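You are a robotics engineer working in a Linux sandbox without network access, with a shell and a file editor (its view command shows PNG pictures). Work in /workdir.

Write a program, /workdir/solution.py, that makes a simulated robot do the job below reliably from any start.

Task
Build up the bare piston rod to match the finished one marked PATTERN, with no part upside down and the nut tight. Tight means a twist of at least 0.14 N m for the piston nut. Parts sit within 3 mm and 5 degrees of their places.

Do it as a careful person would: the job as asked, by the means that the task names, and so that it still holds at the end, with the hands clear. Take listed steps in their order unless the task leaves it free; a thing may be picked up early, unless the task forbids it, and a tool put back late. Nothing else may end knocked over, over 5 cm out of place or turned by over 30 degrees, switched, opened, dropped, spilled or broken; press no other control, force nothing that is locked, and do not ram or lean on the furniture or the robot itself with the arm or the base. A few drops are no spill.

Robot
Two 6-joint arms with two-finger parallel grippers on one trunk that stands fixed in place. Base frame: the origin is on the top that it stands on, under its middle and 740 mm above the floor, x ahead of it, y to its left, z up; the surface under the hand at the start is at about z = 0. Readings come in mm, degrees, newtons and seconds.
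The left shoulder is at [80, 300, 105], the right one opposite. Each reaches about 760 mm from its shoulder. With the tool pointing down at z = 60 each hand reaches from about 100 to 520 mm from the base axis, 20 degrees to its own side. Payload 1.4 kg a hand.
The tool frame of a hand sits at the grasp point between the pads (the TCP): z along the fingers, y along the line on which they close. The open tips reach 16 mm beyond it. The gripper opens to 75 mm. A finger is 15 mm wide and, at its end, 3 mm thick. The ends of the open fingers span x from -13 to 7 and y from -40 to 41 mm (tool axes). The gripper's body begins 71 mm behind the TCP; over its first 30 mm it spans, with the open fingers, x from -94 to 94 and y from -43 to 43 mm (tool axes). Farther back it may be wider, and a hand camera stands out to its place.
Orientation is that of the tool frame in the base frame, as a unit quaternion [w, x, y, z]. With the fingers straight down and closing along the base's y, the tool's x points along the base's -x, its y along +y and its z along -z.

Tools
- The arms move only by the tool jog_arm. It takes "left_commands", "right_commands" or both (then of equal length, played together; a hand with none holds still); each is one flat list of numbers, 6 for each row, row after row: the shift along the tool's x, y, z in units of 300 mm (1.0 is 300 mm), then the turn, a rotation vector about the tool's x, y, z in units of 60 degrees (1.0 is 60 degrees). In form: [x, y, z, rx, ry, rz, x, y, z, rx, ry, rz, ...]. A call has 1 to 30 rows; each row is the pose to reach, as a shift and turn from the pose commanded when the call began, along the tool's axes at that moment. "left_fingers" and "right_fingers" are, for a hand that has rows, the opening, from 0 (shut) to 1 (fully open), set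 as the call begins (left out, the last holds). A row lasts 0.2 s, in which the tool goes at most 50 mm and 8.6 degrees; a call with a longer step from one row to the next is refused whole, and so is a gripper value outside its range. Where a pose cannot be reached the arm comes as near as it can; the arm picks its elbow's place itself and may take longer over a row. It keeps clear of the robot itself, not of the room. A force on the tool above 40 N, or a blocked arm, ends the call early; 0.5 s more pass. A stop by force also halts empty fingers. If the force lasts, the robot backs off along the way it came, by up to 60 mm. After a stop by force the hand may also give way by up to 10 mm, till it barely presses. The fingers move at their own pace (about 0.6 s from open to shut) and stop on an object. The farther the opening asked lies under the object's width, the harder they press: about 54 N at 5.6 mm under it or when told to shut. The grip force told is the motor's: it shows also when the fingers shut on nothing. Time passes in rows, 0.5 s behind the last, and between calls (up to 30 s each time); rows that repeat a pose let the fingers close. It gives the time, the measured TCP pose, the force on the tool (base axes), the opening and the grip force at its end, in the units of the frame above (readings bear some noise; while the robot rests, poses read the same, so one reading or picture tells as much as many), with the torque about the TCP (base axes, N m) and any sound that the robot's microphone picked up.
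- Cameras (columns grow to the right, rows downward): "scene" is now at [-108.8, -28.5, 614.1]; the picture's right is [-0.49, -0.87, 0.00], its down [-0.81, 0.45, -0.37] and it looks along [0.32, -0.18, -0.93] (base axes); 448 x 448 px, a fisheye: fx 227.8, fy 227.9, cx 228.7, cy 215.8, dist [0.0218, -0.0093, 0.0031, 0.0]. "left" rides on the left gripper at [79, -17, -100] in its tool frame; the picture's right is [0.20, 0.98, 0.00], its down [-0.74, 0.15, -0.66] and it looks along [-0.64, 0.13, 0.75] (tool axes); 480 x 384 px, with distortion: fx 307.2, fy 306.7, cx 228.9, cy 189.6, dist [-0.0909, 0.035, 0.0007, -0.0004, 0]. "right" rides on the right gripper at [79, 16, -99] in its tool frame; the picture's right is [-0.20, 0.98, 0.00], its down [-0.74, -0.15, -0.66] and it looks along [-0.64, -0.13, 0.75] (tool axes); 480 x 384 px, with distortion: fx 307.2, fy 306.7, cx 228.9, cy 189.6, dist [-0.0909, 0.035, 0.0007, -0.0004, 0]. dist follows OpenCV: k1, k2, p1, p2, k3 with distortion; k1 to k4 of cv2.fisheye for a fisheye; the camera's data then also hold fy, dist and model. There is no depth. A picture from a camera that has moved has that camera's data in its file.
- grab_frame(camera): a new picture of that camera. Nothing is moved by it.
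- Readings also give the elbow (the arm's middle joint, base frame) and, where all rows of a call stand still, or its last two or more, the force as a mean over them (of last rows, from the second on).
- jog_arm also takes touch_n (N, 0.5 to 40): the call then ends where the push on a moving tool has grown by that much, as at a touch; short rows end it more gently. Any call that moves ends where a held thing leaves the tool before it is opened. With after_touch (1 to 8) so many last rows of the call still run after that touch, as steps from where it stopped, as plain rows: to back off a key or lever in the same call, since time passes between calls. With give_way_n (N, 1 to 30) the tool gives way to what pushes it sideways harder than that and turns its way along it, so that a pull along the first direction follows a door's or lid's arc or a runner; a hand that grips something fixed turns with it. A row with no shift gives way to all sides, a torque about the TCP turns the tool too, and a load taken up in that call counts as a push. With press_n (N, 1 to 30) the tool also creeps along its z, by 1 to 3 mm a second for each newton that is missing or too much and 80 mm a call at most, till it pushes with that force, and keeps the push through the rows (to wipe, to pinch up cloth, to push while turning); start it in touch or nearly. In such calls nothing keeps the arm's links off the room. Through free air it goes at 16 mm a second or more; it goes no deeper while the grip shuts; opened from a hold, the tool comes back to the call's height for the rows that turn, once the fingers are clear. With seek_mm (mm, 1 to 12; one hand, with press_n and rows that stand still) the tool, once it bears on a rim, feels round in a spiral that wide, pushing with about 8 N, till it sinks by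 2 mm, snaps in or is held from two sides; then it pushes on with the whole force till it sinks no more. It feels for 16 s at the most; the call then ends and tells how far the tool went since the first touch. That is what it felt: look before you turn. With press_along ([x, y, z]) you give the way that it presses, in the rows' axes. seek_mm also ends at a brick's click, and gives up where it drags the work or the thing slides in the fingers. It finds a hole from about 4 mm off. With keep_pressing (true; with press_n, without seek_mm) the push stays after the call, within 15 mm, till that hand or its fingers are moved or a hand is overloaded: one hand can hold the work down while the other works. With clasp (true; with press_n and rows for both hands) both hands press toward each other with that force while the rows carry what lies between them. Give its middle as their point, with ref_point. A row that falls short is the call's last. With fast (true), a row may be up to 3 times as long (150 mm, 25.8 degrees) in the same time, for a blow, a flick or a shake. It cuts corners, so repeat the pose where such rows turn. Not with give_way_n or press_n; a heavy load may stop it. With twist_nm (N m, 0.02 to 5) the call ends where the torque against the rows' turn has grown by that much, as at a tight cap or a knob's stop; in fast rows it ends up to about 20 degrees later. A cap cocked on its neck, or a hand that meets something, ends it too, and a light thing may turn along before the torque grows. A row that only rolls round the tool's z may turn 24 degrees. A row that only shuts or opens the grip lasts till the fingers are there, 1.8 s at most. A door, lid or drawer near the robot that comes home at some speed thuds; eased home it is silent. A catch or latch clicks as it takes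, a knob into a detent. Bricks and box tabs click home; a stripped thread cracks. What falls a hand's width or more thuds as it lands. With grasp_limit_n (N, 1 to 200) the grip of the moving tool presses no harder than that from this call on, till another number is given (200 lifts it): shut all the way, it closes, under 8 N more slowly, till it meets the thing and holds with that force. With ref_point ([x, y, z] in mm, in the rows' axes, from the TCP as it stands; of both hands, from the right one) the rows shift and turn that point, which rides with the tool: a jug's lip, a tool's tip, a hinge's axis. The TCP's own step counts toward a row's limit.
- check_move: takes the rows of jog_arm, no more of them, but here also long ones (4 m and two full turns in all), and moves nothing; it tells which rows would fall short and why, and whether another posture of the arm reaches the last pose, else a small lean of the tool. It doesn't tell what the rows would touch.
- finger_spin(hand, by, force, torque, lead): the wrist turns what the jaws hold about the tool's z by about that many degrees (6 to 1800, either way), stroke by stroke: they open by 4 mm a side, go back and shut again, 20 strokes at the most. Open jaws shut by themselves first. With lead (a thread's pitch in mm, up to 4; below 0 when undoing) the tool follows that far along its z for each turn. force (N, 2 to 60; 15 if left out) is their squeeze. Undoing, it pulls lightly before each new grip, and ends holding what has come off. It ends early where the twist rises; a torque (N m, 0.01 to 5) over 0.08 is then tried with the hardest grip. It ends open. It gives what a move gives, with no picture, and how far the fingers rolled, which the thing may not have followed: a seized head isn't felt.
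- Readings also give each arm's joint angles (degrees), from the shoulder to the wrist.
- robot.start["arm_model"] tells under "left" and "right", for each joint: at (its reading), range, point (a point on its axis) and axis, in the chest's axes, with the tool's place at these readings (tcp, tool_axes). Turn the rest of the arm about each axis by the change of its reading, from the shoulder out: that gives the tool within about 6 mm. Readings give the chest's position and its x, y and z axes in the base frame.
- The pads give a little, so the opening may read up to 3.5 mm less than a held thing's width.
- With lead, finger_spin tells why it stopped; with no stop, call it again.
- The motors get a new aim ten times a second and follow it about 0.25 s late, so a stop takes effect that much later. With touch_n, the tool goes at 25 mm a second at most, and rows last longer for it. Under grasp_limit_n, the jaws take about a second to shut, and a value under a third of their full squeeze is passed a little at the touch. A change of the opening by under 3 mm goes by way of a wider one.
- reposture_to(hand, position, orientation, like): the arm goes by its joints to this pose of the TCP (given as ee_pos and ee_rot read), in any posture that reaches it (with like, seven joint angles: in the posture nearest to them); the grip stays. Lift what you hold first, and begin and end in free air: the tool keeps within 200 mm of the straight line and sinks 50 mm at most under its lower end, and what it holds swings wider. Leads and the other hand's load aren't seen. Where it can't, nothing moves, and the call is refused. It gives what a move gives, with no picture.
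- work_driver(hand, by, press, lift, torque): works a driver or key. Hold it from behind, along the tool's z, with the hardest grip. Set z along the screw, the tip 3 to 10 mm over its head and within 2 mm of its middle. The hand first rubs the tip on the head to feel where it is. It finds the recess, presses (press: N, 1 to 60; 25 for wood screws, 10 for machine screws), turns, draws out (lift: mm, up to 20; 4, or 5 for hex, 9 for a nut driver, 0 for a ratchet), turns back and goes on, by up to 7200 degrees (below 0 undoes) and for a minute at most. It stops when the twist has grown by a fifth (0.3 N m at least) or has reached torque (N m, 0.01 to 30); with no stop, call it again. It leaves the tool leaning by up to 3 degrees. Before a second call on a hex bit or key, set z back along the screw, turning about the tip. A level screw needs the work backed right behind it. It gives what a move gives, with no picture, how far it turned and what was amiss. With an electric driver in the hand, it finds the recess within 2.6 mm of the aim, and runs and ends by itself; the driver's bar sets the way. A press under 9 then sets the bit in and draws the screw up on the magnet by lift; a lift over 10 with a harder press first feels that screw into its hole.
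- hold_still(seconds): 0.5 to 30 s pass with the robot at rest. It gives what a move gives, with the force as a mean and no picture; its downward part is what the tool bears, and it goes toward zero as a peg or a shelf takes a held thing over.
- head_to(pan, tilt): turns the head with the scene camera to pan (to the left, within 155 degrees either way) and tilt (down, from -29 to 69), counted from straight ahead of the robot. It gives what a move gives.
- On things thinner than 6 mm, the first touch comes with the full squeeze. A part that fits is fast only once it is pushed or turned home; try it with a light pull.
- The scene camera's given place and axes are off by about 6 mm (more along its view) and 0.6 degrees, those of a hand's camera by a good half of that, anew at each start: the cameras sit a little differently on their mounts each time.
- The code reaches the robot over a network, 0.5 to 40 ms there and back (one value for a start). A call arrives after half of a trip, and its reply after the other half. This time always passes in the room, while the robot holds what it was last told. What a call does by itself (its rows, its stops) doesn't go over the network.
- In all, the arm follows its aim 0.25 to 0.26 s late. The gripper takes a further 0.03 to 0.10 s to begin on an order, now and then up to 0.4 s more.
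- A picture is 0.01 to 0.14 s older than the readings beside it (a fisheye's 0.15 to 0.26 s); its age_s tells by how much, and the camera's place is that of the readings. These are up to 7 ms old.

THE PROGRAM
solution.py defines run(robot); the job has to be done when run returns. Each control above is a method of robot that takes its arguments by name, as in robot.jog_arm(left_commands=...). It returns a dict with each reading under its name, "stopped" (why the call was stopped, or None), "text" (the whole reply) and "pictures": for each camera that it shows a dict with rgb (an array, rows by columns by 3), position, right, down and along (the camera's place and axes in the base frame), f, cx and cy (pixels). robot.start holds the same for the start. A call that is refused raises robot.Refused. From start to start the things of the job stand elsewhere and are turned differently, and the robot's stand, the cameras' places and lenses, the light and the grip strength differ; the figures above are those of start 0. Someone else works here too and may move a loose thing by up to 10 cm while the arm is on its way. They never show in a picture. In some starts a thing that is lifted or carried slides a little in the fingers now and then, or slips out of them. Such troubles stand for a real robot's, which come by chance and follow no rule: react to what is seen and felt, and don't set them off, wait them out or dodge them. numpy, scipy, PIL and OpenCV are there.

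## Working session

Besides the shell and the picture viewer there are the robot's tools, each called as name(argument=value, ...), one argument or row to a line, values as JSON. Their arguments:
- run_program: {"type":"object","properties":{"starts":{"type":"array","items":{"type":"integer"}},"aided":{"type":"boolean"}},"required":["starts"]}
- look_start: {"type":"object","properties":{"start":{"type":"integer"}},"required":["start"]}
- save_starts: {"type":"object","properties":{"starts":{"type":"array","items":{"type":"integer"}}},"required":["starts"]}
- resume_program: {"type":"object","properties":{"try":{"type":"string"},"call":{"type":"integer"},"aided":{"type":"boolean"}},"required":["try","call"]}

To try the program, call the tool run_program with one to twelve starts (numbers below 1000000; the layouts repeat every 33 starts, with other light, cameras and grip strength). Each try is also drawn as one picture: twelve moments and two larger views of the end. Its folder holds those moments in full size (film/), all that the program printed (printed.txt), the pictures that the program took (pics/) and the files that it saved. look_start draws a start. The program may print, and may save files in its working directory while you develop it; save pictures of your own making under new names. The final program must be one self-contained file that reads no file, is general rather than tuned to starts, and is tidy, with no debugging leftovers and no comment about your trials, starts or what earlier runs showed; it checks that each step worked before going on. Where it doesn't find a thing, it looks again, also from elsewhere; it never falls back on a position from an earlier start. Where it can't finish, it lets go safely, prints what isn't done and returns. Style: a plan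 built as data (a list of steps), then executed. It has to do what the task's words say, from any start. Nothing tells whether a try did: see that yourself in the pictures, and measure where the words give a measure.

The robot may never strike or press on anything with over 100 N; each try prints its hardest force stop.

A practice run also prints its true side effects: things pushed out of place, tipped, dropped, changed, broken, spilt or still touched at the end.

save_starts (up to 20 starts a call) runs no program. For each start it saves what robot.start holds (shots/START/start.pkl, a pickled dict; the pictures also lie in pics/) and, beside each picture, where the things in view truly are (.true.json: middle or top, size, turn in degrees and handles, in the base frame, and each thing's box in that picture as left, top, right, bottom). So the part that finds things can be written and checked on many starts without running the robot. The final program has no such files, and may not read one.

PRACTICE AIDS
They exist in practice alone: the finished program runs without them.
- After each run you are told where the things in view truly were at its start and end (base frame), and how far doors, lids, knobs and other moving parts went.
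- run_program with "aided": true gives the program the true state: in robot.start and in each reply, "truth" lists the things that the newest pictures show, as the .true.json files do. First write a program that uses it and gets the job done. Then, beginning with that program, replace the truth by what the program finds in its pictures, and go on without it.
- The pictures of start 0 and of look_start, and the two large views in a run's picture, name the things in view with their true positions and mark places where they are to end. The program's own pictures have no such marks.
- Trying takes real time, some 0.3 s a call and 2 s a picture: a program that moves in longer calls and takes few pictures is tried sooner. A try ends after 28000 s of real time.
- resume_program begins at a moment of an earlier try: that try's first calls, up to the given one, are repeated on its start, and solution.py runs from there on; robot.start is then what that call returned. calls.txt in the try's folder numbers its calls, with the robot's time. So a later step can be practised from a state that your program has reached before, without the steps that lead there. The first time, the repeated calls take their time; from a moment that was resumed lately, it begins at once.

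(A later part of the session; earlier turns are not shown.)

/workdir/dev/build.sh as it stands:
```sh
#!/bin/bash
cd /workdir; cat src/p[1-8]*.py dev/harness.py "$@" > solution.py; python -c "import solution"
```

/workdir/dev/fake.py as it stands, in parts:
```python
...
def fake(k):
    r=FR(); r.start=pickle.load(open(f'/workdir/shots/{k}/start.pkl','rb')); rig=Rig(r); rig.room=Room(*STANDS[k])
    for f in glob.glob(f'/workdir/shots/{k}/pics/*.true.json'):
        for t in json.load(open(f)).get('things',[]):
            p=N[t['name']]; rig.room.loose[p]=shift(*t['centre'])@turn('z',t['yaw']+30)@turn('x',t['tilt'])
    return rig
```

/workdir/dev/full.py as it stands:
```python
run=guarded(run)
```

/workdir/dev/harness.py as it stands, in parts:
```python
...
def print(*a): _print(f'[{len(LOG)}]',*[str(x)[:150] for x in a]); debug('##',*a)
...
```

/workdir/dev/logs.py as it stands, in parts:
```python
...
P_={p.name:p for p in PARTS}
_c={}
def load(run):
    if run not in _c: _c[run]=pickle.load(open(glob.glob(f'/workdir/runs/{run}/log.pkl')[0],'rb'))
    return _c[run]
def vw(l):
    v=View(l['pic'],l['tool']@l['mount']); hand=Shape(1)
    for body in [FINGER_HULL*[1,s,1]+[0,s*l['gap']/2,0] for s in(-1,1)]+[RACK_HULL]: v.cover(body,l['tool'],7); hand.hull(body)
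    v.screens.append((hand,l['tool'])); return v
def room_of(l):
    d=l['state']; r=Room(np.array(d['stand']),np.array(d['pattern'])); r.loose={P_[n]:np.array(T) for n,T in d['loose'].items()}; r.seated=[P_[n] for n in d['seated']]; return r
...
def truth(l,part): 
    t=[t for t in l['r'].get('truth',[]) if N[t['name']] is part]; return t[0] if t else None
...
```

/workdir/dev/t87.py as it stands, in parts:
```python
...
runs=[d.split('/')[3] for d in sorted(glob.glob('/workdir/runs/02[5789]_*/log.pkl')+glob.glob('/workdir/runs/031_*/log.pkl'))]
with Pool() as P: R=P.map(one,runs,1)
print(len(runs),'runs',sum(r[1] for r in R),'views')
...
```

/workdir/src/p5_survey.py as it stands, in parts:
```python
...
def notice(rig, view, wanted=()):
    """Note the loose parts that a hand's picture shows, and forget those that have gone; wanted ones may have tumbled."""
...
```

```bash
cd /workdir; cat dev/fake.py | head -30; sed -i 's/with Pool() as P: R=P.map(one,runs,1)/R=[]\nfor r_ in runs:\n    R.append(one(r_)); print(r_,R[-1][1],flush=True)\n    for x_ in R[-1][0]: print("   ",*x_,flush=True)/' dev/t87.py; (nohup nice python dev/t87.py > /tmp/t87.out 2>&1 &); dev/build.sh dev/full.py; cat dev/harness.py
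```

```text
exec(open('/workdir/dev/env.py').read())
N={'stage chamber':None,'cylinder gland':GLAND,'stop tube':TUBE,'banded piston':PISTON,'cushion ring':RING,'piston nut':NUT}
STANDS=pickle.load(open('/workdir/dev/stands.pkl','rb'))
class FR: pass
def fake(k):
    r=FR(); r.start=pickle.load(open(f'/workdir/shots/{k}/start.pkl','rb')); rig=Rig(r); rig.room=Room(*STANDS[k])
    for f in glob.glob(f'/workdir/shots/{k}/pics/*.true.json'):
        for t in json.load(open(f)).get('things',[]):
            p=N[t['name']]; rig.room.loose[p]=shift(*t['centre'])@turn('z',t['yaw']+30)@turn('x',t['tilt'])
    return rig
import os,pickle,time,traceback,base64,zlib
np.set_printoptions(precision=1,suppress=True,linewidth=200)
LOG=[]; T0=time.time()
def debug(*a): _print(f'[{len(LOG)}]',*[np.round(x,2) if isinstance(x,float) else x for x in a],file=open('debug.txt','a'),flush=True)
_print=print
def print(*a): _print(f'[{len(LOG)}]',*[str(x)[:150] for x in a]); debug('##',*a)
_call,_look,_picture=Rig.call,Arm.look,Rig.picture
def _slim(r): return {k:v for k,v in r.items() if k not in('pictures','arm_model')}
def call(self,control,**a):
    try: r=_call(self,control,**a)
    except Trouble: LOG.append(dict(control=control,args=a,r=None)); raise
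    LOG.append(dict(control=control,args=a,r=_slim(r))); return r
def picture(self,camera):
    g=self.robot.grab_frame(camera=camera); LOG.append(dict(control='grab',cam=camera,pic=g['pictures'][camera],r=_slim(g))); return g['pictures'][camera]
def look(self,*a):
    v=_look(self,*a); room=self.rig.room
    LOG[-1].update(tool=self.pose,mount=self.mount,gap=self.gap,part=self.part and self.part.name,held=self.held,stand=room.stand,seated=[p.name for p in room.seated],where=sys._getframe(1).f_code.co_name,state=dump(self.rig)); return v
import sys
Rig.call,Arm.look,Rig.picture=call,look,picture
def dump(rig):
    L=lambda T:np.asarray(T).tolist()
    return dict(stand=L(rig.room.stand),pattern=L(rig.room.pattern),loose={p.name:L(T) for p,T in rig.room.loose.items()},seated=[p.name for p in rig.room.seated],maybe=rig.room.maybe_on_rod and rig.room.maybe_on_rod.name,
        arms={s:dict(width=float(a.width),stance=L(a.stance),mount=L(a.mount),offsets=L(a.offsets),part=a.part and a.part.name,held=L(a.held)) for s,a in rig.arms.items()})
def restore(rig,d):
    P={p.name:p for p in PARTS}; P[None]=None
    rig.room=Room(np.array(d['stand']),np.array(d['pattern'])); rig.room.loose={P[n]:np.array(T) for n,T in d['loose'].items()}; rig.room.seated=[P[n] for n in d['seated']]
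    for s,a in rig.arms.items():
        e=d['arms'][s]; rig.room.maybe_on_rod=P[d.get('maybe')]; a.width=e.get('width',0); a.stance=np.array(e.get('stance',np.eye(4))); a.mount,a.offsets,a.part,a.held=np.array(e['mount']),np.array(e['offsets']),P[e['part']],np.array(e['held'])
NAMES={'cylinder gland':'gland','stop tube':'stop tube','banded piston':'piston','cushion ring':'cushion ring','piston nut':'nut'}
def tr(rig,part=None): return [(NAMES[t['name']][:5],*np.round(t['centre'],1).tolist(),round(t['tilt'])) for t in rig.state.get('truth',[]) if t['name'] in NAMES and (part is None or NAMES[t['name']]==part.name)]
def where(arm,axis):
    P=inv(axis)@arm.pose@arm.held
    return np.r_[apply(P,[0,0,-arm.part.height/2])[:2],np.degrees(P[:2,2])]
def guarded(main):
    def run(robot):
        try: main(robot)
        except Exception as e:
            print('CRASH',repr(e)[:200],[(f.name,f.lineno) for f in traceback.extract_tb(e.__traceback__)][-4:])
        finally:
            pickle.dump(LOG,open('log.pkl','wb')); print('calls',len(LOG),'real',round(time.time()-T0))
    return run
def resumed(robot):
    class Shim:
        def __getattr__(s,n): return getattr(robot,n)
    s=Shim(); pic=dict(rgb=np.zeros((8,8,3),np.uint8),position=[0,0,0],right=[1,0,0],down=[0,1,0],along=[0,0,1],f=1,fy=1,cx=0,cy=0,dist=[0]*5,model='radial')
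    rng=[[-148,173],[-88,118],[0,0],[2,175],[-88,88],[2,178],[-118,118]]
    s.start=dict(robot.start,pictures=dict(left=pic,right=pic),arm_model={k:dict(range=RANGES[k]) for k in SIDES})
    if 'left_ee_pos' not in s.start: s.start.update({k:v for k,v in robot.hold_still(seconds=.5).items() if k!='pictures'})
    rig=Rig(s); restore(rig,STATE); return rig
RANGES={'left': [[-148.0, 173.0], [-88.0, 118.0], [0.0, 0.0], [2.0, 175.0], [-88.0, 88.0], [2.0, 178.0], [-118.0, 118.0]], 'right': [[-148.0, 173.0], [-88.0, 118.0], [0.0, 0.0], [2.0, 175.0], [-88.0, 88.0], [2.0, 178.0], [-118.0, 118.0]]}
_call2=Rig.call
def call2(self,control,**a):
    if time.time()-T0>3000: raise RuntimeError('real time limit')
    return _call2(self,control,**a)
Rig.call=call2
```

run_program(
  starts=[132,33],
  aided=true,
)

```text
start 132: the program ran to its end; ended at 781 s after 474 calls; force stops 0; side effects: none; picture: runs/036_start132/film.png
truly, at the start (base frame, mm): 
truly, at the end (base frame, mm): cylinder gland middle [230.0, -25.0, 70.0], turned 38.0 degrees; stop tube middle [230.0, -25.0, 103.0], turned -4.0 degrees; banded piston middle [230.0, -25.0, 155.0], turned 171.0 degrees; cushion ring middle [230.0, -25.0, 174.0], turned 18.0 degrees; piston nut middle [230.0, -25.0, 189.0], turned 134.0 degrees
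[107] put the stop tube on the rod: the stop tube is not where it was
[112] put the stop tube on the rod: the stop tube is not where it was
[183] put the cushion ring on the rod: the left arm was stopped on its way: stopped in row 30 (left hand): the held thing left the tool; the commanded pose 
[474] Done.
[474] calls 474 real 1171

start 33: the program ran to its end; ended at 715 s after 437 calls; force stops 0; side effects: none; picture: runs/036_start33/film.png
truly, at the start (base frame, mm): 
truly, at the end (base frame, mm): cylinder gland middle [230.0, -25.0, 70.0], turned -55.0 degrees; stop tube middle [230.0, -25.0, 103.0], turned -151.0 degrees; banded piston middle [230.0, -25.0, 155.0], turned 167.0 degrees; cushion ring middle [230.0, -25.0, 174.0], turned -2.0 degrees; piston nut middle [230.0, -25.0, 189.0], turned 131.0 degrees
[437] Done.
[437] calls 437 real 1061
```

```bash
cd /workdir; grep -v "pressed\|eased" runs/036_start132/debug.txt | cut -c1-220 | head -90; cat /tmp/t87.out
```

```text
[39] side view 0.73 0.92 [ 5.8 14.3 -3.5  0.8  0.1 -0.8]
[39] compare gland 0.72 -0.73
[39] compare stop tube 0.97 0.41
[39] compare piston 0.7 -0.35
[39] compare cushion ring 0.89 0.39
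[39] compare nut 0.54 0.98
[53] pick gland right 17.93 Style(pitch=30, pinch=(11, 4), by_faces=False, tips=1.5, margin=3.0) roll -0.0 [176.4 171.9  17.8] [-0.  0. -1.]
[59]    seen again 0.66 [ 0.6  0.9 -0.3] [1.4, 1.7, 1.0]
[61]    seen again 0.7 [-1.7  0.7  0.9] [0.7, -0.4, 0.3]
[64] in hand gland 114.86 114.86 [ 0.  -0.4 -0.7] 0.1 53.5 [('gland', 208.0, 142.0, 85.0, 178)]
[64] handover 44.43 [354.9  87.5 230.7]
[66] in hand gland 105.14 0.0 [4.8 0.  1.5] 3.0 53.2 [('gland', 353.0, 87.0, 217.0, 124)]
[68] taker sees 0.74 [-0.4 -1.3  2.4  0.8 -0.2  0. ]
[70] taker sees 0.75 [ 0.2  0.4 -0.3 -0.3 -0.8 -0. ]
[76] in hand gland 66.69 61.05 [ 0.8 -0.3 -0.9] 3.2 45.5 [('gland', 346.0, 88.0, 202.0, 124)]
[79] in hand gland 81.6 81.6 [-0.9  0.2  0.9] 0.1 45.5 [('gland', 263.0, 25.0, 229.0, 3)]
[79] rod 0.66 [-1.  -0.4 -0.7  0.2 -0.2 -0.1]
[83] in hand gland 94.47 94.47 [-0.  0. -0.] 0.1 45.5 [('gland', 229.0, -25.0, 217.0, 1)]
[83] again 0.69 [ 0.7 -0.4  0.1 -0.2 -0.1 -0.1] [-1.   0.3  0.3 -0.1]
[88]    push 137.0 137.49 [-0.6 -0.   0.  -0.2] [1.4, 0.0, -3.8]  [('gland', 230.0, -25.0, 207.0, 1)]
[89]    push 126.0 125.81 [-0.8  0.6 -0.  -0.1] [1.4, 0.1, -4.5]  [('gland', 230.0, -25.0, 196.0, 1)]
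[90]    push 115.0 113.88 [ 0.3 -0.2  0.   0.2] [2.2, -1.4, -3.4]  [('gland', 230.0, -25.0, 184.0, 1)]
[91]    push 104.0 104.78 [-0.6  0.5 -0.1  0. ] [2.3, -0.8, -3.5]  [('gland', 230.0, -25.0, 175.0, 1)]
[92]    push 93.0 92.29 [-0.8 -0.6 -0.1  0.1] [-2.5, 0.6, -5.1]  [('gland', 231.0, -26.0, 162.0, 1)]
[93]    push 80.0 82.73 [-1.5  0.2  0.6 -0.2] [0.6, 0.6, -3.2]  [('gland', 230.0, -25.0, 153.0, 1)]
[96]    push -1.0 0.03 [-3.   0.9 -0.  -0.4] [-0.3, 4.0, -0.1]  [('gland', 230.0, -25.0, 70.0, 0)]
[97]    let go 6.26 [2.1, -0.6, -1.1] [('gland', 230.0, -25.0, 70.0, 0)]
[101] side view 0.58 0.81 [ 0.1  0.5 -0.9  0.1 -0.  -0.1]
[101] on rod gland 0.82 [-0.2  0.1 -0.6]
[101] pick stop tube right 14.58 Style(pitch=-35, pinch=(6.5, 2), by_faces=False, tips=1.5, margin=3.0) roll 0.0 [373.9 -18.9  13.5] [ 0. -0.  1.]
[107]    seen again 0.02 [-0.1 -0.8  0. ] [0.0, 0.3, 0.1]
[107] ## put the stop tube on the rod: the stop tube is not where it was
[107]    trouble Trouble [('gland', 230.0, -25.0, 70.0, 0), ('stop ', 428.0, -96.0, 15.0, 0), ('pisto', 0.0, -91.0, 13.0, 0), ('cushi', 226.0, 89.0, 6.0, 0), ('nut', 324.0, -135.0, 9.0, 0)] 
[109] pick stop tube right 15.12 Style(pitch=-35, pinch=(6.5, 2), by_faces=False, tips=1.5, margin=3.0) roll 0.0 [374.6 -20.2  12.7] [-0. -0.  1.]
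[112] ## put the stop tube on the rod: the stop tube is not where it was
[112]    trouble Trouble [('gland', 230.0, -25.0, 70.0, 0), ('stop ', 428.0, -96.0, 15.0, 0), ('pisto', 0.0, -91.0, 13.0, 0), ('cushi', 226.0, 89.0, 6.0, 0), ('nut', 324.0, -135.0, 9.0, 0)] 
[113] pick stop tube right 15.42 Style(pitch=-35, pinch=(6.5, 2), by_faces=False, tips=1.5, margin=3.0) roll 0.0 [426.  -97.8  13.6] [-0.  0.  1.]
[119]    seen again 0.99 [ 0.8 -1.1 -0.9] [-0.1, -0.2, 1.3]
[121]    seen again 0.99 [0.3 0.7 0.8] [-0.2, 0.6, 0.4]
[124] in hand stop tube 62.44 62.44 [-0.1 -0.4  0. ] 0.1 32.8 [('stop ', 428.0, -96.0, 83.0, 0)]
[126] in hand stop tube 55.2 55.2 [ 0.2 -0.  -0.2] 0.1 32.8 [('stop ', 187.0, -27.0, 219.0, 1)]
[126] rod 0.78 [ 3.   0.8 -0.9 -0.1  0.9  0.1]
[129] in hand stop tube 53.04 53.04 [ 0.  0. -0.] 0.1 32.8 [('stop ', 229.0, -23.0, 213.0, 0)]
[129] again 0.69 [ 0.9 -1.3 -0.4  0.  -0.  -0.1] [-0.7  1.9  0.4 -0. ]
[131]    push 101.0 100.66 [ 0.6  0.5 -0.1  0. ] [-0.8, 0.9, 0.5]  [('stop ', 230.0, -26.0, 201.0, 0)]
[132]    push 90.0 90.14 [-0.1 -0.2  0.   0. ] [-0.8, 2.7, 1.4]  [('stop ', 230.0, -25.0, 191.0, 0)]
[133]    push 79.0 79.18 [ 0.1 -0.   0.2 -0.2] [-0.8, 1.6, 1.2]  [('stop ', 231.0, -26.0, 180.0, 1)]
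[134]    push 68.0 68.55 [-0.7  0.3  0.2  0.3] [-1.5, 0.4, -0.3]  [('stop ', 231.0, -26.0, 169.0, 0)]
[135]    push 57.0 56.67 [ 0.2 -0.2  0.2  0. ] [-0.1, 1.3, 0.3]  [('stop ', 231.0, -26.0, 157.0, 0)]
[136]    push 44.0 54.85 [-1.4  0.3  0.7  0. ] [-0.6, -1.6, -1.2] d): the force on the tool changed b [('stop ', 231.0, -26.0, 156.0, 0)]
[138]    seek 2.18 [-1.5 -1.3  3.5 -0.5] [-1.5, -1.3, 1.4] [('stop ', 230.0, -25.0, 103.0, 0)]
[139]    let go 1.24 [0.9, -0.4, -1.3] [('stop ', 230.0, -25.0, 103.0, 0)]
[143] side view 0.75 0.78 [ 1.2 -2.3  1.  -0.   0.5 -1. ]
[143] on rod stop tube 0.81 [ 0.3 -0.  -0.3]
[143] pick piston right 5.35 Style(pitch=-30, pinch=(7, 2), by_faces=False, tips=1.5, margin=3.0) roll -0.0 [ -7.6 -85.4  13.3] [ 0. -0.  1.]
[148]    seen again 0.84 [ 0.3 -0.1  0.8] [-0.6, 0.7, 0.1]
[151]    seen again 0.86 [-0.4  0.4 -0.4] [0.1, -0.2, 0.3]
[154] in hand piston 59.54 59.54 [ 0.6 -0.4 -0.4] 0.1 45.5 [('pisto', -3.0, -94.0, 78.0, 1)]
[156] in hand piston 53.58 53.58 [ 0.3  0.1 -0.6] 0.0 45.5 [('pisto', 174.0, -32.0, 220.0, 2)]
[156] rod 0.7 [ 4.8  0.4 -1.   0.1  0.9  0.2]
[159] in hand piston 54.53 54.53 [ 0.1  0.1 -0.5] 0.1 45.3 [('pisto', 231.0, -23.0, 210.0, 1)]
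[159] again 0.87 [-0.9 -0.7  0.1 -0.2 -0.3 -0.2] [1.1 0.7 0.5 0.3]
[162]    push 50.0 50.82 [-0.3  0.2  0.1 -0.2] [-0.9, 0.4, -1.6]  [('pisto', 231.0, -24.0, 203.0, 0)]
[163]    push 39.0 38.81 [-0.7  0.4  0.1 -0.1] [-0.2, 2.5, -1.8]  [('pisto', 231.0, -24.0, 191.0, 0)]
[164]    push 26.0 34.93 [ 0.7  0.9 -0.3 -0.1] [-0.1, -0.4, -3.5] d): the force on the tool changed b [('pisto', 230.0, -25.0, 188.0, 1)]
[166]    seek 0.61 [ 3.  -2.1  3.6 -0.6] [1.0, -3.3, 1.8] [('pisto', 230.0, -25.0, 155.0, 2)]
[167]    let go -6.19 [0.3, -1.2, 0.1] [('pisto', 230.0, -25.0, 155.0, 0)]
[171] side view 0.72 0.79 [ 1.1 -2.5  0.7 -0.2  0.6 -0.8]
[171] on rod piston 0.85 [-0.1  0.2 -0.2]
[171] pick cushion ring left 13.68 Style(pitch=-35, pinch=(5, 10), by_faces=False, tips=1.5, margin=3.0) roll -0.0 [224.9  90.9   6.2] [-0. -0.  1.]
[177]    seen again 0.82 [-0.  -0.6 -0.2] [-0.2, 0.1, 1.3]
[179]    seen again 0.86 [ 0.1  0.  -0.6] [-0.8, 0.2, 1.0]
[182] in hand cushion ring 36.19 36.19 [-0.4 -0.1  0.6] 0.0 24.6 [('cushi', 226.0, 89.0, 74.0, 0)]
[183] ## put the cushion ring on the rod: the left arm was stopped on its way: stopped in row 30 (left hand): the held thing left the tool; the commanded pose is now the measured one
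[183]    trouble Trouble [('gland', 230.0, -25.0, 70.0, 0), ('stop ', 230.0, -25.0, 103.0, 0), ('pisto', 230.0, -25.0, 155.0, 0), ('cushi', 282.0, -2.0, 11.0, 25)] 
[189] pick cushion ring right 2.79 Style(pitch=15, pinch=(5, 10), by_faces=False, tips=1.5, margin=3.0) roll -0.04 [280.1  -1.8   9.6] [0.4 0.  0.9]
[194]    seen again 0.64 [ 1.2  0.7 -0.3] [0.9, 0.7, 0.7]
[196]    seen again 0.55 [ 1.3  0.1 -0.1] [0.2, 1.7, -0.1]
[199] in hand cushion ring 36.0 29.15 [ 0.3 -0.2 -1.3] 3.0 24.6 [('cushi', 281.0, 1.0, 81.0, 25)]
[199] set down cushion ring [ 340.1 -287.3    9.5] 0
[201] in hand cushion ring 34.77 34.77 [ 0. -0.  0.] 0.1 24.6 [('cushi', 343.0, -283.0, 83.0, 23)]
[206] pick cushion ring right 15.53 Style(pitch=-35, pinch=(5, 10), by_faces=False, tips=1.5, margin=3.0) roll 0.0 [ 340.1 -287.3    9.5] [-0.2  0.4  0.9]
[212]    seen again 0.75 [-0.7 -0.4 -1.6] [-0.9, 1.2, -0.1]
[217]    seen again 0.89 [-0.2  0.5 -0.2] [0.4, -0.2, -0.3]
[220] in hand cushion ring 29.95 29.95 [ 0.2  0.  -0.7] 0.0 24.4 [('cushi', 346.0, -285.0, 74.0, 0)]
[223] in hand cushion ring 33.53 33.53 [-1.  -0.3  2.2] 0.0 24.4 [('cushi', 193.0, -28.0, 208.0, 1)]
[223] rod 0.68 [ 3.7  0.5 -1.1 -0.1  0.9 -0.1]
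[227] in hand cushion ring 26.53 26.53 [ 0.9  0.2 -1.2] 0.0 24.4 [('cushi', 229.0, -23.0, 201.0, 1)]
[227] again 0.71 [-0.1 -1.  -0.2  0.   0.  -0. ] [-0.1  1.   0.3 -0. ]
[233]    push 24.0 22.18 [-0.2 -0.5  0.1  0.1] [-0.2, 0.3, 0.0]  [('cushi', 230.0, -24.0, 192.0, 1)]
025_start34 15
025_start37 17
025_start39 16
025_start43 19
025_start49 26
025_start50 12
025_start62 21
025_start63 71
027_start34 18
    027_start34 216 cushion ring 0.64 27 0.48 [-52. -26.  10.] [('n ring', 11, 0)]
027_start36 22
    027_start36 243 piston 0.72 46 0.51 [ 50. -71.  12.] [('piston', 4, 0)]
027_start39 59
027_start41 18
    027_start41 193 cushion ring 0.65 30 0.46 [ -7. -66.  10.] [('n ring', 17, 0)]
    027_start41 252 nut 0.62 36 0.44 [  5. -62.  13.] [('on nut', 17, 0)]
027_start43 23
    027_start43 290 cushion ring 0.71 30 0.5 [-49. -63.  10.] [('n ring', 8, 0)]
    027_start43 318 cushion ring 0.57 21 0.46 [-58. -56.  10.] [('n ring', 9, 0)]
027_start46 14
    027_start46 169 piston 0.74 47 0.51 [-61.  19.  15.] [('piston', 7, 0)]
    027_start46 286 nut 0.62 40 0.4 [-49.   2.  12.] [('on nut', 10, 0)]
027_start48 25
027_start49 32
    027_start49 404 nut 0.52 28 0.45 [-51. -53.  12.] [('on nut', 13, 0)]
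027_start51 30
    027_start51 241 piston 0.82 51 0.41 [-55. -66.  12.] [('piston', 5, 0)]
    027_start51 358 nut 0.54 32 0.31 [50. 33. 12.] [('on nut', 4, 0)]
027_start54 18
    027_start54 43 cushion ring 0.64 17 0.38 [ 61. -72.  11.] [('n ring', 5, 0)]
    027_start54 306 nut 0.53 32 0.43 [-19. -58.  13.] [('on nut', 4, 0)]
027_start58 25
    027_start58 149 stop tube 0.71 49 0.43 [ 48. -56.  20.] [('p tube', 9, 0)]
    027_start58 151 stop tube 0.66 40 0.55 [ 43. -61.  18.] [('p tube', 15, 0)]
    027_start58 263 cushion ring 0.74 35 0.5 [-50.  64.  10.] [('n ring', 12, 0)]
    027_start58 292 cushion ring 0.73 34 0.65 [-41. -67.  10.] [('n ring', 11, 0)]
027_start63 19
    027_start63 157 piston 0.74 50 0.65 [60. 11. 11.] [('piston', 6, 0)]
028_start34 8
028_start35 7
    028_start35 225 nut 0.56 31 0.36 [-53.  40.  13.] [('on nut', 9, 0)]
028_start38 12
028_start41 10
028_start46 13
    028_start46 132 stop tube 0.64 41 0.48 [-55.  45.  19.] [('p tube', 11, 0)]
028_start47 13
028_start48 26
    028_start48 124 stop tube 0.72 51 0.55 [-35. -62.  21.] [('p tube', 12, 0)]
028_start49 43
028_start51 23
    028_start51 173 stop tube 0.57 33 0.35 [-40. -65.  19.] [('p tube', 8, 0)]
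028_start54 12
    028_start54 46 cushion ring 0.66 28 0.55 [ 62. -76.  11.] [('n ring', 6, 0)]
028_start58 13
028_start60 2
029_start45 3
029_start51 12
029_start52 3
029_start60 4
031_start131 11
031_start139 9
38 runs 724 views
027_start34 216 cushion ring 0.64 27 0.48 [-52. -26.  10.] [('n ring', 11, 0)]
027_start36 243 piston 0.72 46 0.51 [ 50. -71.  12.] [('piston', 4, 0)]
027_start41 193 cushion ring 0.65 30 0.46 [ -7. -66.  10.] [('n ring', 17, 0)]
027_start41 252 nut 0.62 36 0.44 [  5. -62.  13.] [('on nut', 17, 0)]
027_start43 290 cushion ring 0.71 30 0.5 [-49. -63.  10.] [('n ring', 8, 0)]
027_start43 318 cushion ring 0.57 21 0.46 [-58. -56.  10.] [('n ring', 9, 0)]
027_start46 169 piston 0.74 47 0.51 [-61.  19.  15.] [('piston', 7, 0)]
027_start46 286 nut 0.62 40 0.4 [-49.   2.  12.] [('on nut', 10, 0)]
027_start49 404 nut 0.52 28 0.45 [-51. -53.  12.] [('on nut', 13, 0)]
027_start51 241 piston 0.82 51 0.41 [-55. -66.  12.] [('piston', 5, 0)]
027_start51 358 nut 0.54 32 0.31 [50. 33. 12.] [('on nut', 4, 0)]
027_start54 43 cushion ring 0.64 17 0.38 [ 61. -72.  11.] [('n ring', 5, 0)]
027_start54 306 nut 0.53 32 0.43 [-19. -58.  13.] [('on nut', 4, 0)]
027_start58 149 stop tube 0.71 49 0.43 [ 48. -56.  20.] [('p tube', 9, 0)]
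027_start58 151 stop tube 0.66 40 0.55 [ 43. -61.  18.] [('p tube', 15, 0)]
027_start58 263 cushion ring 0.74 35 0.5 [-50.  64.  10.] [('n ring', 12, 0)]
027_start58 292 cushion ring 0.73 34 0.65 [-41. -67.  10.] [('n ring', 11, 0)]
027_start63 157 piston 0.74 50 0.65 [60. 11. 11.] [('piston', 6, 0)]
028_start35 225 nut 0.56 31 0.36 [-53.  40.  13.] [('on nut', 9, 0)]
028_start46 132 stop tube 0.64 41 0.48 [-55.  45.  19.] [('p tube', 11, 0)]
028_start48 124 stop tube 0.72 51 0.55 [-35. -62.  21.] [('p tube', 12, 0)]
028_start51 173 stop tube 0.57 33 0.35 [-40. -65.  19.] [('p tube', 8, 0)]
028_start54 46 cushion ring 0.66 28 0.55 [ 62. -76.  11.] [('n ring', 6, 0)]
```

View /workdir/runs/036_start132/film.png

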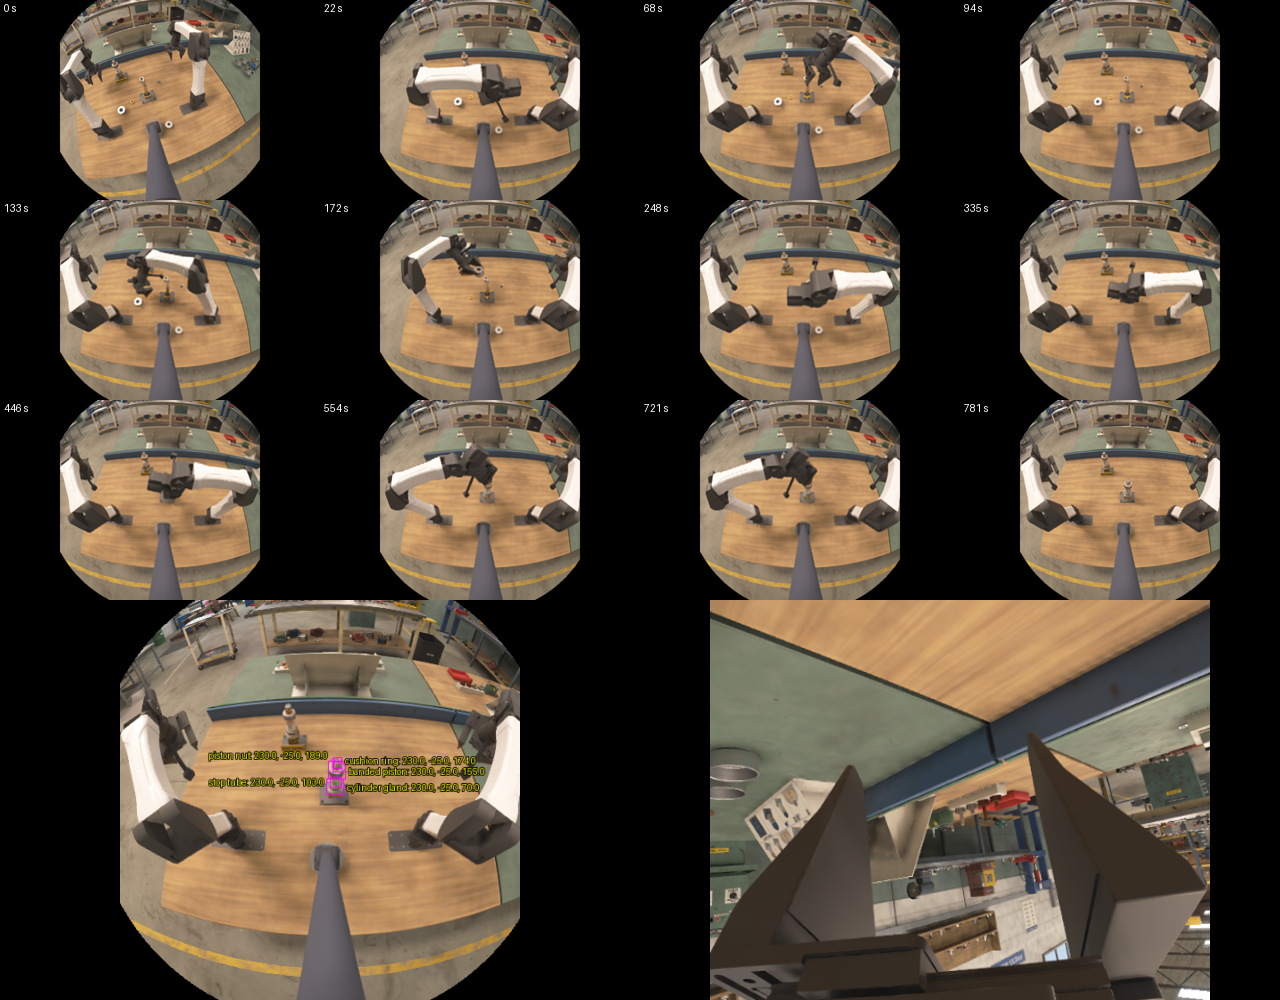

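```bash
cd /workdir; cat > dev/t88.py <<'E'
exec(open('/workdir/dev/logs.py').read())
def debug(*a): pass
cv2.setNumThreads(1)
import re
cases=[]
for line in open('/tmp/t87.out'):
    m=re.match(r'(\d+_start\d+) (\d+) (gland|stop tube|piston|cushion ring|nut) ',line)
    if m: cases.append((m[1],int(m[2]),m[3]))
cases.append(('036_start132',188,'cushion ring'))
for run,i,name in cases:
    L=load(run); l=L[i]
    if 'pic' not in l: print('nopic',run,i); continue
    part=P_[name]; v=vw(l); rig=fake(1); rig.room=room=room_of(l); room.last_seen[part]=np.zeros(3)
    t=truth(l,part)
    out=[]
    for known in (True,False):
        rig.room=room=room_of(l); room.last_seen[part]=np.zeros(3)
        if not known: room.loose.pop(part,None)
        p=notice(rig,v,[part]).get(part)
        out.append(None if p is None else (round(np.degrees(np.arccos(abs(p[2,2])))),round(np.linalg.norm((p[:3,3]-t['centre'])[:2]))))
    print(run,i,name,'true tilt',t['tilt'],out,flush=True)
    _c.clear()
E
python dev/t88.py; grep -v "pressed\|eased" runs/036_start33/debug.txt | grep "pick\|##\|trouble" | cut -c1-220
```

```text
027_start34 216 cushion ring true tilt 0 [(0, 10), (0, 10)]
027_start36 243 piston true tilt 0 [(0, 5), (0, 5)]
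027_start41 193 cushion ring true tilt 0 [(0, 15), (0, 15)]
027_start41 252 nut true tilt 0 [(0, 14), (0, 14)]
027_start43 290 cushion ring true tilt 0 [(0, 8), (0, 8)]
027_start43 318 cushion ring true tilt 0 [(0, 10), (0, 10)]
027_start46 169 piston true tilt 0 [(0, 5), (0, 5)]
027_start46 286 nut true tilt 0 [(0, 7), (0, 7)]
027_start49 404 nut true tilt 0 [(0, 10), (0, 10)]
027_start51 241 piston true tilt 0 [(0, 4), (0, 4)]
027_start51 358 nut true tilt 0 [(0, 4), (0, 4)]
027_start54 43 cushion ring true tilt 0 [(0, 5), (22, 1)]
027_start54 306 nut true tilt 0 [(0, 4), (0, 4)]
027_start58 149 stop tube true tilt 0 [(0, 14), (0, 14)]
027_start58 151 stop tube true tilt 0 [(0, 15), (0, 15)]
027_start58 263 cushion ring true tilt 0 [(0, 10), (0, 10)]
027_start58 292 cushion ring true tilt 0 [(0, 12), (0, 12)]
027_start63 157 piston true tilt 0 [(0, 6), (0, 6)]
028_start35 225 nut true tilt 0 [(0, 5), (0, 5)]
028_start46 132 stop tube true tilt 0 [(0, 7), (0, 7)]
028_start48 124 stop tube true tilt 0 [(0, 5), (0, 5)]
028_start51 173 stop tube true tilt 0 [(0, 6), (0, 6)]
028_start54 46 cushion ring true tilt 0 [(0, 5), (0, 5)]
036_start132 188 cushion ring true tilt 25 [(22, 2), (22, 2)]
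[56] pick gland left 18.48 Style(pitch=15, pinch=(11, 4), by_faces=False, tips=1.5, margin=3.0) roll 0.0 [179.8 172.4  17.9] [-0.  0. -1.]
[107] pick stop tube right 15.11 Style(pitch=-35, pinch=(6.5, 2), by_faces=False, tips=1.5, margin=3.0) roll -0.0 [379.4 -22.3  10.8] [0. 0. 1.]
[142] pick piston right 5.36 Style(pitch=-30, pinch=(7, 2), by_faces=False, tips=1.5, margin=3.0) roll -0.0 [ -5.7 -84.8  12.6] [-0. -0.  1.]
[174] pick cushion ring left 14.56 Style(pitch=-35, pinch=(5, 10), by_faces=False, tips=1.5, margin=3.0) roll 0.0 [226.5  90.3   5.2] [0. 0. 1.]
[204] pick nut right 14.73 Style(pitch=-35, pinch=(6, 7), by_faces=False, tips=1.5, margin=3.0) roll 0.0 [ 319.6 -137.8    7.6] [-0.  0.  1.]
[437] ## Done.
[437] ## calls 437 real 1061
```

```bash
cd /workdir; cp -r src dev/src_v8; python dev/final.py; python dev/lint.py; cp solution.py dev/final_v4.py; md5sum solution.py; wc -l solution.py; grep -n "debug\|truth\|open(" solution.py; cat src/p7_rod.py src/p8_plan.py
```

```text
1913 lines; longest 130
unused def run
unused name quality 335
unused name covariance 338
unused name SPREAD 1083
unused name FLOOR 1084
unused name by_faces 1332
unused name tips 1333
unused name action 1869
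undefined set()
4cd0a0b097f72ecce68c69ae5ba93806  solution.py
1912 solution.py
# ------------------------------------------------------------- work on the rod

THREAD_PITCH = 1.5
NUT_RESTS = 199.0       # height of the nut's middle before its thread takes
NUT_OPENING = 31.0
LIGHT_GRIP = 12.0       # N; lets a part on the rod align itself instead of wedging
TIGHT = 0.4             # N m as read; well over the 0.14 asked, since the joints' friction shows in it


def sight_rod(room, view, screens=(), reach=16):
    """The stand's pose as this picture shows it: the rod's end and the plate are found first, each by itself."""
    whole, guess = stand_shape(3, room.seated), room.stand
    head = Shape(1).cylinder(5.6, THREAD_FOOT, ROD_TOP, (False, True), chamfer=0.5)
    for part in (PISTON, RING):
        if part in room.seated:
            part.added_to(head, part.seat)
    top = apply(search(view, head, guess, reach, screens=screens), ROD_TOP * UP)
    foot = search(view, plate_shape(3), guess, reach, screens=[*screens, (whole, guess @ shift(z=12))])[:3, 3]
    start = shift(*top) @ swing(guess[:3, 2], top - foot) @ shift(*-guess[:3, 3]) @ guess @ shift(z=-ROD_TOP)
    fit = fit_edges([view], whole, start, (4, 4, 2, 1, 1, 1), (4, 3, 2, 1.5, 1.5), screens, prior=guess)
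    debug("rod", fit.quality, to_vector(inv(guess @ shift(z=ROD_TOP)) @ fit.pose @ shift(z=ROD_TOP)))
    if fit.quality < 0.3:
        raise Trouble("the rod's end does not show well")
    return fit.pose


def side_view(rig, guess, parts, doubt=1):
    """A picture of a stand that bears these parts, and the stand's pose in it; `doubt` widens the search."""
    view = view_of(rig, apply(guess, 115 * UP), (200 + 10 * doubt, 240 + 20 * doubt), 34)
    if view is None:
        raise Trouble("no hand gets a view of the rod")
    shape = stand_shape(3, parts)
    start = search(view, shape, guess, 19 * doubt, (-2.5, 0, 2.5), (0, -20, 20)[:doubt])
    fit = fit_edges([view], shape, start, doubt * np.array([6, 6, 4, 1.2, 1.2, 2.5]), (5, 4, 3, 2, 1.5, 1.5))
    debug("side view", fit.quality, fit.seen, to_vector(inv(guess) @ fit.pose))
    if fit.quality < 0.35:
        raise Trouble("the rod does not show well from the side")
    return view, fit.pose


def fit_on_rod(view, stand, part, heights, others):
    """The best fit of a part at about one of these heights on a rod that also bears the others; in the stand's frame."""
    screens, spread = [(stand_shape(9, others), stand)], (0.8, 0.8, 2, 0.8, 0.8, 15)
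    fit = max((fit_edges([view], part.shape, stand @ shift(z=height) @ spin, spread, (3, 2, 1.5, 1.5), screens)
               for height in heights for spin in part.spins), key=lambda fit: fit.quality)
    return Fit(inv(stand) @ fit.pose, fit.quality)


def compare(view, stand):
    """Check that a stand bears all parts, each at its seat."""
    for part in PARTS:
        fit = fit_on_rod(view, stand, part, [part.seat], [other for other in PARTS if other is not part])
        debug("compare", part.name, fit.quality, fit.pose[2, 3] - part.seat)
        if fit.quality < 0.35 or abs(fit.pose[2, 3] - part.seat) > 3:
            raise Trouble(f"the {part.name} is not seen in its place")


def inspect(rig, part, expected):
    """A part's pose in the stand's frame, or None. At other heights than the expected ones, three views must agree."""
    others, sights = [other for other in rig.room.seated if other is not part], []
    for _ in range(3):
        sights.append(side_view(rig, rig.room.stand, others))
        fit = fit_on_rod(*sights[-1], part, expected, others)
        debug("on rod", part.name, fit.quality, fit.pose[:3, 3] - part.seat * UP)
        if fit.quality > 0.42:
            return fit.pose
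    fit = max((min((fit_on_rod(*sight, part, [height], others) for sight in sights), key=lambda fit: fit.quality)
               for height in np.arange(part.seat, hover_height(part) - 9, 3)), key=lambda fit: fit.quality)
    debug("along rod", part.name, fit.quality, fit.pose[:3, 3] - part.seat * UP)
    return fit.pose if fit.quality > 0.35 else None


def come_over_rod(arm, part, grip):
    """Sight the rod from beside its end and move over it; gives its pose and the hand's turn about it."""
    arm.other.park()
    spin = turn("z", AZIMUTHS[rod_reach(arm, part, grip).argmax()])
    offsets = turn("z", [0, 45, -45, 90, -90])[:, :3, :3] @ unit(-grip[:3, 2] * [1, 1, 0]) * (1.5 * part.radius + 14)
    beside = arm.rig.room.stand @ spin @ shift(*offsets.T) @ shift(z=hover_height(part)) @ grip
    arm.travel(beside[np.minimum(arm.comfort(beside[:, None], arm.gap, ("rod", part)), 3).argmax()])
    view = arm.look()
    if arm.part:
        measure_held(arm, view)
        grip = inv(arm.held)
    stand = sight_rod(arm.rig.room, view, [(part.shape, arm.pose @ arm.held)] if arm.part else [])
    arm.settle(stand @ spin @ shift(z=hover_height(part)) @ grip, 2)
    return stand, spin


def sight_past_load(arm, stand):
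    """Measure the held part and, in the same picture, the stand under it; gives the stand's pose."""
    view = arm.look()
    measure_held(arm, view)
    fit = fit_edges([view], stand_shape(3, arm.rig.room.seated), stand, (2, 2, 1, 0.5, 0.5, 0.5), (5, 4, 3, 2, 1.5),
                    [(arm.part.shape, arm.pose @ arm.held)])
    debug("again", fit.quality, to_vector(inv(stand @ shift(z=ROD_TOP)) @ fit.pose @ shift(z=ROD_TOP)), where(arm, fit.pose))
    return fit.pose if fit.quality > 0.3 else stand


def line_up(arm):
    """Hold the part right over the rod's end; gives the stand's pose and the part's turn about the rod."""
    part = arm.part
    stand, spin = come_over_rod(arm, part, inv(arm.held))
    arm.settle(stand @ spin @ shift(z=hover_height(part) - 7) @ inv(arm.held), 1.2)
    stand = sight_past_load(arm, stand)
    arm.settle(stand @ spin @ shift(z=hover_height(part) - 9) @ inv(arm.held), 0.6)
    return stand, spin


def take_again(rig, part, height):
    """Grip a part that has stuck on the rod at this height; gives the arm, the stand's pose and the part's turn."""
    grip = grip_on(0, -40, part.pinch)
    arm = max(rig.arms.values(), key=lambda arm: rod_reach(arm, part, grip).max())
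    arm.set_fingers(opening_for(part))
    stand, spin = come_over_rod(arm, part, grip)
    arm.settle(stand @ spin @ shift(z=height) @ grip, 1.5)
    close_on(arm, part, stand @ spin @ shift(z=height))
    arm.stance = part.on_end[0]
    return arm, stand, spin


def lower(arm, stand, spin, goal):
    """Slide the held part down the rod till its middle is at `goal`, let go of it and rise again."""
    def height():
        return (inv(stand) @ arm.pose @ arm.held)[2, 3]

    def at(z):
        return stand @ spin @ shift(z=z) @ inv(arm.held)

    def push_to(z, force):
        stopped = arm.jog(line_of(arm.pose, at(z), 3), touch_n=force)
        debug("   push", z - goal, height() - goal, where(arm, stand @ spin), arm.reading("force"), (stopped or "")[27:62], tr(arm.rig, part))
        return stopped

    def meets_thread():
        push_to(goal - 2, 9)
        seen = inv(sight_past_load(arm, stand)) @ arm.pose @ arm.held
        debug("   nut at", height() - goal, apply(seen, [0, 0, -part.height / 2]))
        off_centre = np.linalg.norm(apply(seen, [0, 0, -part.height / 2])[:2])
        return height() < goal + 3 and off_centre < (4 if height() < goal + 0.7 else 1.4)

    def passes_ledge():
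        for attempt in range(6):
            if height() < past:
                break
            if attempt % 2:
                arm.press_down(8, seek_mm=4)
                debug("   seek", height() - goal, where(arm, stand @ spin), arm.reading("force"), tr(arm.rig, part))
            else:
                push_to(max(ledge - 10, goal - 2), 9)
        return height() < past

    def push_home():
        arm.set_fingers(0, LIGHT_GRIP)
        arm.glide(at(height()))
        for _ in range(3):
            if push_to(goal - 1, 14) and height() > goal + 5:
                arm.press_down(12)
                debug("   press", height() - goal, where(arm, stand @ spin), arm.reading("force"), tr(arm.rig, part))
            if height() < goal + 5:
                break
            measure_held(arm, arm.look())

    part = arm.part
    ledge = part.ledge + part.height / 2
    past = ledge - min(3, 0.6 * (ledge - goal))
    for z in np.arange(ledge + 3, height() - 4, 11)[::-1]:
        if push_to(z, 12):
            break
    if meets_thread() if part is NUT else passes_ledge():
        if height() > goal + 5:
            push_home()
        let_go(arm, part.width + 12)
        debug("   let go", height() - goal, arm.reading("force"), tr(arm.rig, part))
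    arm.glide(at(hover_height(part)))
    if arm.part:
        raise Trouble(f"the {part.name} does not go onto the rod")


def mount(rig, part):
    """Put a part on the rod, from wherever it is now, and see that it sits there."""
    room, goal = rig.room, NUT_RESTS if part is NUT else part.seat
    if room.maybe_on_rod is not part or rig.holder(part):
        arm = fetch(rig, part)
        stand, spin = line_up(arm)
        room.maybe_on_rod, room.last_seen[part] = part, stand[:3, 3]
        lower(arm, stand, spin, goal)
    pose = inspect(rig, part, [goal])
    if pose is None:
        room.maybe_on_rod = None
        raise Trouble(f"the {part.name} is not on the rod")
    if pose[2, 3] > goal + 2.5:
        lower(*take_again(rig, part, pose[2, 3]), goal)
        raise Trouble(f"the {part.name} had stuck on the rod")
    room.seated.append(part)
    room.maybe_on_rod = None


def choose_stroke(rig, nut):
    """The arm, and its poses about the nut's middle over one clockwise stroke that starts on the flats."""
    options = []
    for arm, pitch, sweep in itertools.product(rig.arms.values(), (30, 35, 40, 45, 50), (120, 60)):
        ways = grip_on(heading(nut) + np.arange(0, 360, 60)[:, None] - np.arange(0, sweep + 1, 7.5), pitch, (6, 6))
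        tested = np.concatenate([ways[:, :1] @ shift(z=-45), ways[:, ::2]], 1)
        rating = arm.comfort(rig.room.stand @ shift(z=NUT.seat + 6) @ tested, NUT_OPENING, ("rod", "clutter"))
        options.append((min(rating.max(), sweep / 20) + rating.max() / 100 + pitch / 1000, arm, ways[rating.argmax()]))
    rating, arm, way = max(options, key=lambda option: option[0])
    debug("strokes", arm.side, rating, len(way), round(angle(way[0][:3, 2], -UP)))
    if rating < 0.5:
        raise Trouble("no hand has room to turn the nut")
    return arm, way


def twist(arm, way):
    """Turn the gripped nut through one stroke, in small steps once it resists; gives whether it has come tight."""
    gap, readings = arm.gap, [0.0]
    if arm.jog(way[1:], twist_nm=0.25):
        done = int(np.argmin([arm.miss(pose) for pose in way]))
        debug("   stop", done, arm.rig.state["stopped"][27:70])
        for _ in range(2 * (len(way) - 1 - done)):
            arm.send([to_vector(inv(way[0]) @ way[1]) / 2 / ROW_UNITS])
            readings.append(arm.reading("torque")[2])
            debug("   twist", readings[-1], arm.gap - gap)
            if min(readings[-2:]) > TIGHT or arm.gap > gap + 0.7:
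                return True
    debug("stroke", arm.reading("torque")[2], arm.gap, round(arm.miss(way[-1]), 1), tr(arm.rig, NUT))
    return False


def tighten(rig):
    """Screw the nut down, stroke by stroke, till its twist has grown."""
    room, heights = rig.room, np.arange(NUT.seat, NUT_RESTS + 1, 2.5)
    nut = inspect(rig, NUT, heights) if NUT in room.seated else None
    if nut is None:
        room.seated = list(PARTS[:-1])
        mount(rig, NUT)
        raise Trouble("the nut had come off the rod")
    arm, stroke = choose_stroke(rig, nut)
    sweep = 7.5 * (len(stroke) - 1)
    heights = (nut[2, 3] - np.arange(0, 10, sweep / 360) * THREAD_PITCH).clip(NUT.seat + 3)
    arm.other.park()
    arm.travel(room.stand @ shift(z=heights[0]) @ stroke[0] @ shift(z=-45), NUT_OPENING)
    stand = sight_rod(room, arm.look())
    arm.settle(stand @ shift(z=heights[0]) @ stroke[0] @ shift(z=-20), 1.5)
    for height in heights:
        way = stand @ shift(z=height) @ stroke
        arm.settle(way[0], 1.2)
        arm.set_fingers(0)
        if not NUT.width - 4 < arm.gap < NUT.width + 3:
            raise Trouble("the fingers missed the nut")
        tight = twist(arm, shift(z=-1.5) @ way)
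        arm.set_fingers(NUT_OPENING)
        if tight:
            arm.glide(arm.pose @ shift(z=-45))
            nut = inspect(rig, NUT, [NUT.seat])
            if nut is None or nut[2, 3] > NUT.seat + 3:
                raise Trouble("the nut resists before it is down")
            return
        arm.jog(way[::-1][1:])
    raise Trouble("the nut does not come tight")


# -------------------------------------------------------------------- the plan

def read_pattern(rig):
    """See that the PATTERN bears the parts as they are listed, and where it stands."""
    view, pattern = side_view(rig, rig.room.pattern, PARTS, doubt=3)
    compare(view, pattern)
    rig.room.pattern = shift(*pattern[:2, 3]) @ turn("z", heading(pattern))


def check_rod(rig):
    compare(*side_view(rig, rig.room.stand, PARTS))


def clear_hands(rig):
    for arm in rig.arms.values():
        if arm.part is not None:
            set_down(arm)
    for arm in rig.arms.values():
        arm.park()


def recover(rig):
    """After a setback: see what the hands still hold and get them into free air."""
    rig.call("hold_still", seconds=1.5)
    for arm in rig.arms.values():
        if arm.part is not None and arm.lost_grip:
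            rig.room.last_seen[arm.part], arm.part = arm.pose[:3, 3], None
        if arm.reading("grasp_force") > 5:
            arm.set_fingers(0 if arm.part else min(arm.gap + 14, FULL_OPENING))
        arm.withdraw()


@dataclass
class Step:
    name: str
    action: callable
    arguments: tuple = ()
    tries: int = 4


PLAN = [
    Step("find the rod and the PATTERN", find_the_stands),
    *[Step(f"calibrate the {side} arm", calibrate, (side,)) for side in SIDES],
    Step("read the PATTERN", read_pattern),
    Step("find the loose parts", find_parts, tries=8),
    *[Step(f"put the {part.name} on the rod", mount, (part,), tries=15) for part in PARTS],
    Step("screw the nut tight", tighten, tries=6),
    Step("compare the rod with the PATTERN", check_rod),
    Step("clear the hands", clear_hands),
]


def carry_out(rig, step):
    """Try a step till it works; a vain search of the whole table counts as five tries."""
    used = 0
    while used < step.tries:
        try:
            if used and rig.room:
                recover(rig)
            step.action(rig, *step.arguments)
            for arm in rig.arms.values():
                arm.shunned = []
            return True
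        except (Trouble, ValueError) as trouble:
            print(f"{step.name}: {trouble}")
            debug("   trouble", type(trouble).__name__, tr(rig), traceback.format_exc() * isinstance(trouble, ValueError))
            used += 5 if isinstance(trouble, Lost) else 1
    return False


def run(robot, first=0, rig=None):
    rig = rig or Rig(robot)
    for index, step in list(enumerate(PLAN))[first:]:
        if not carry_out(rig, step):
            print("Not done: " + "; ".join(left.name for left in PLAN[index:-1]))
            if rig.room:
                carry_out(rig, Step("get free", recover))
                carry_out(rig, PLAN[-1])
            return
    print("Done.")
```

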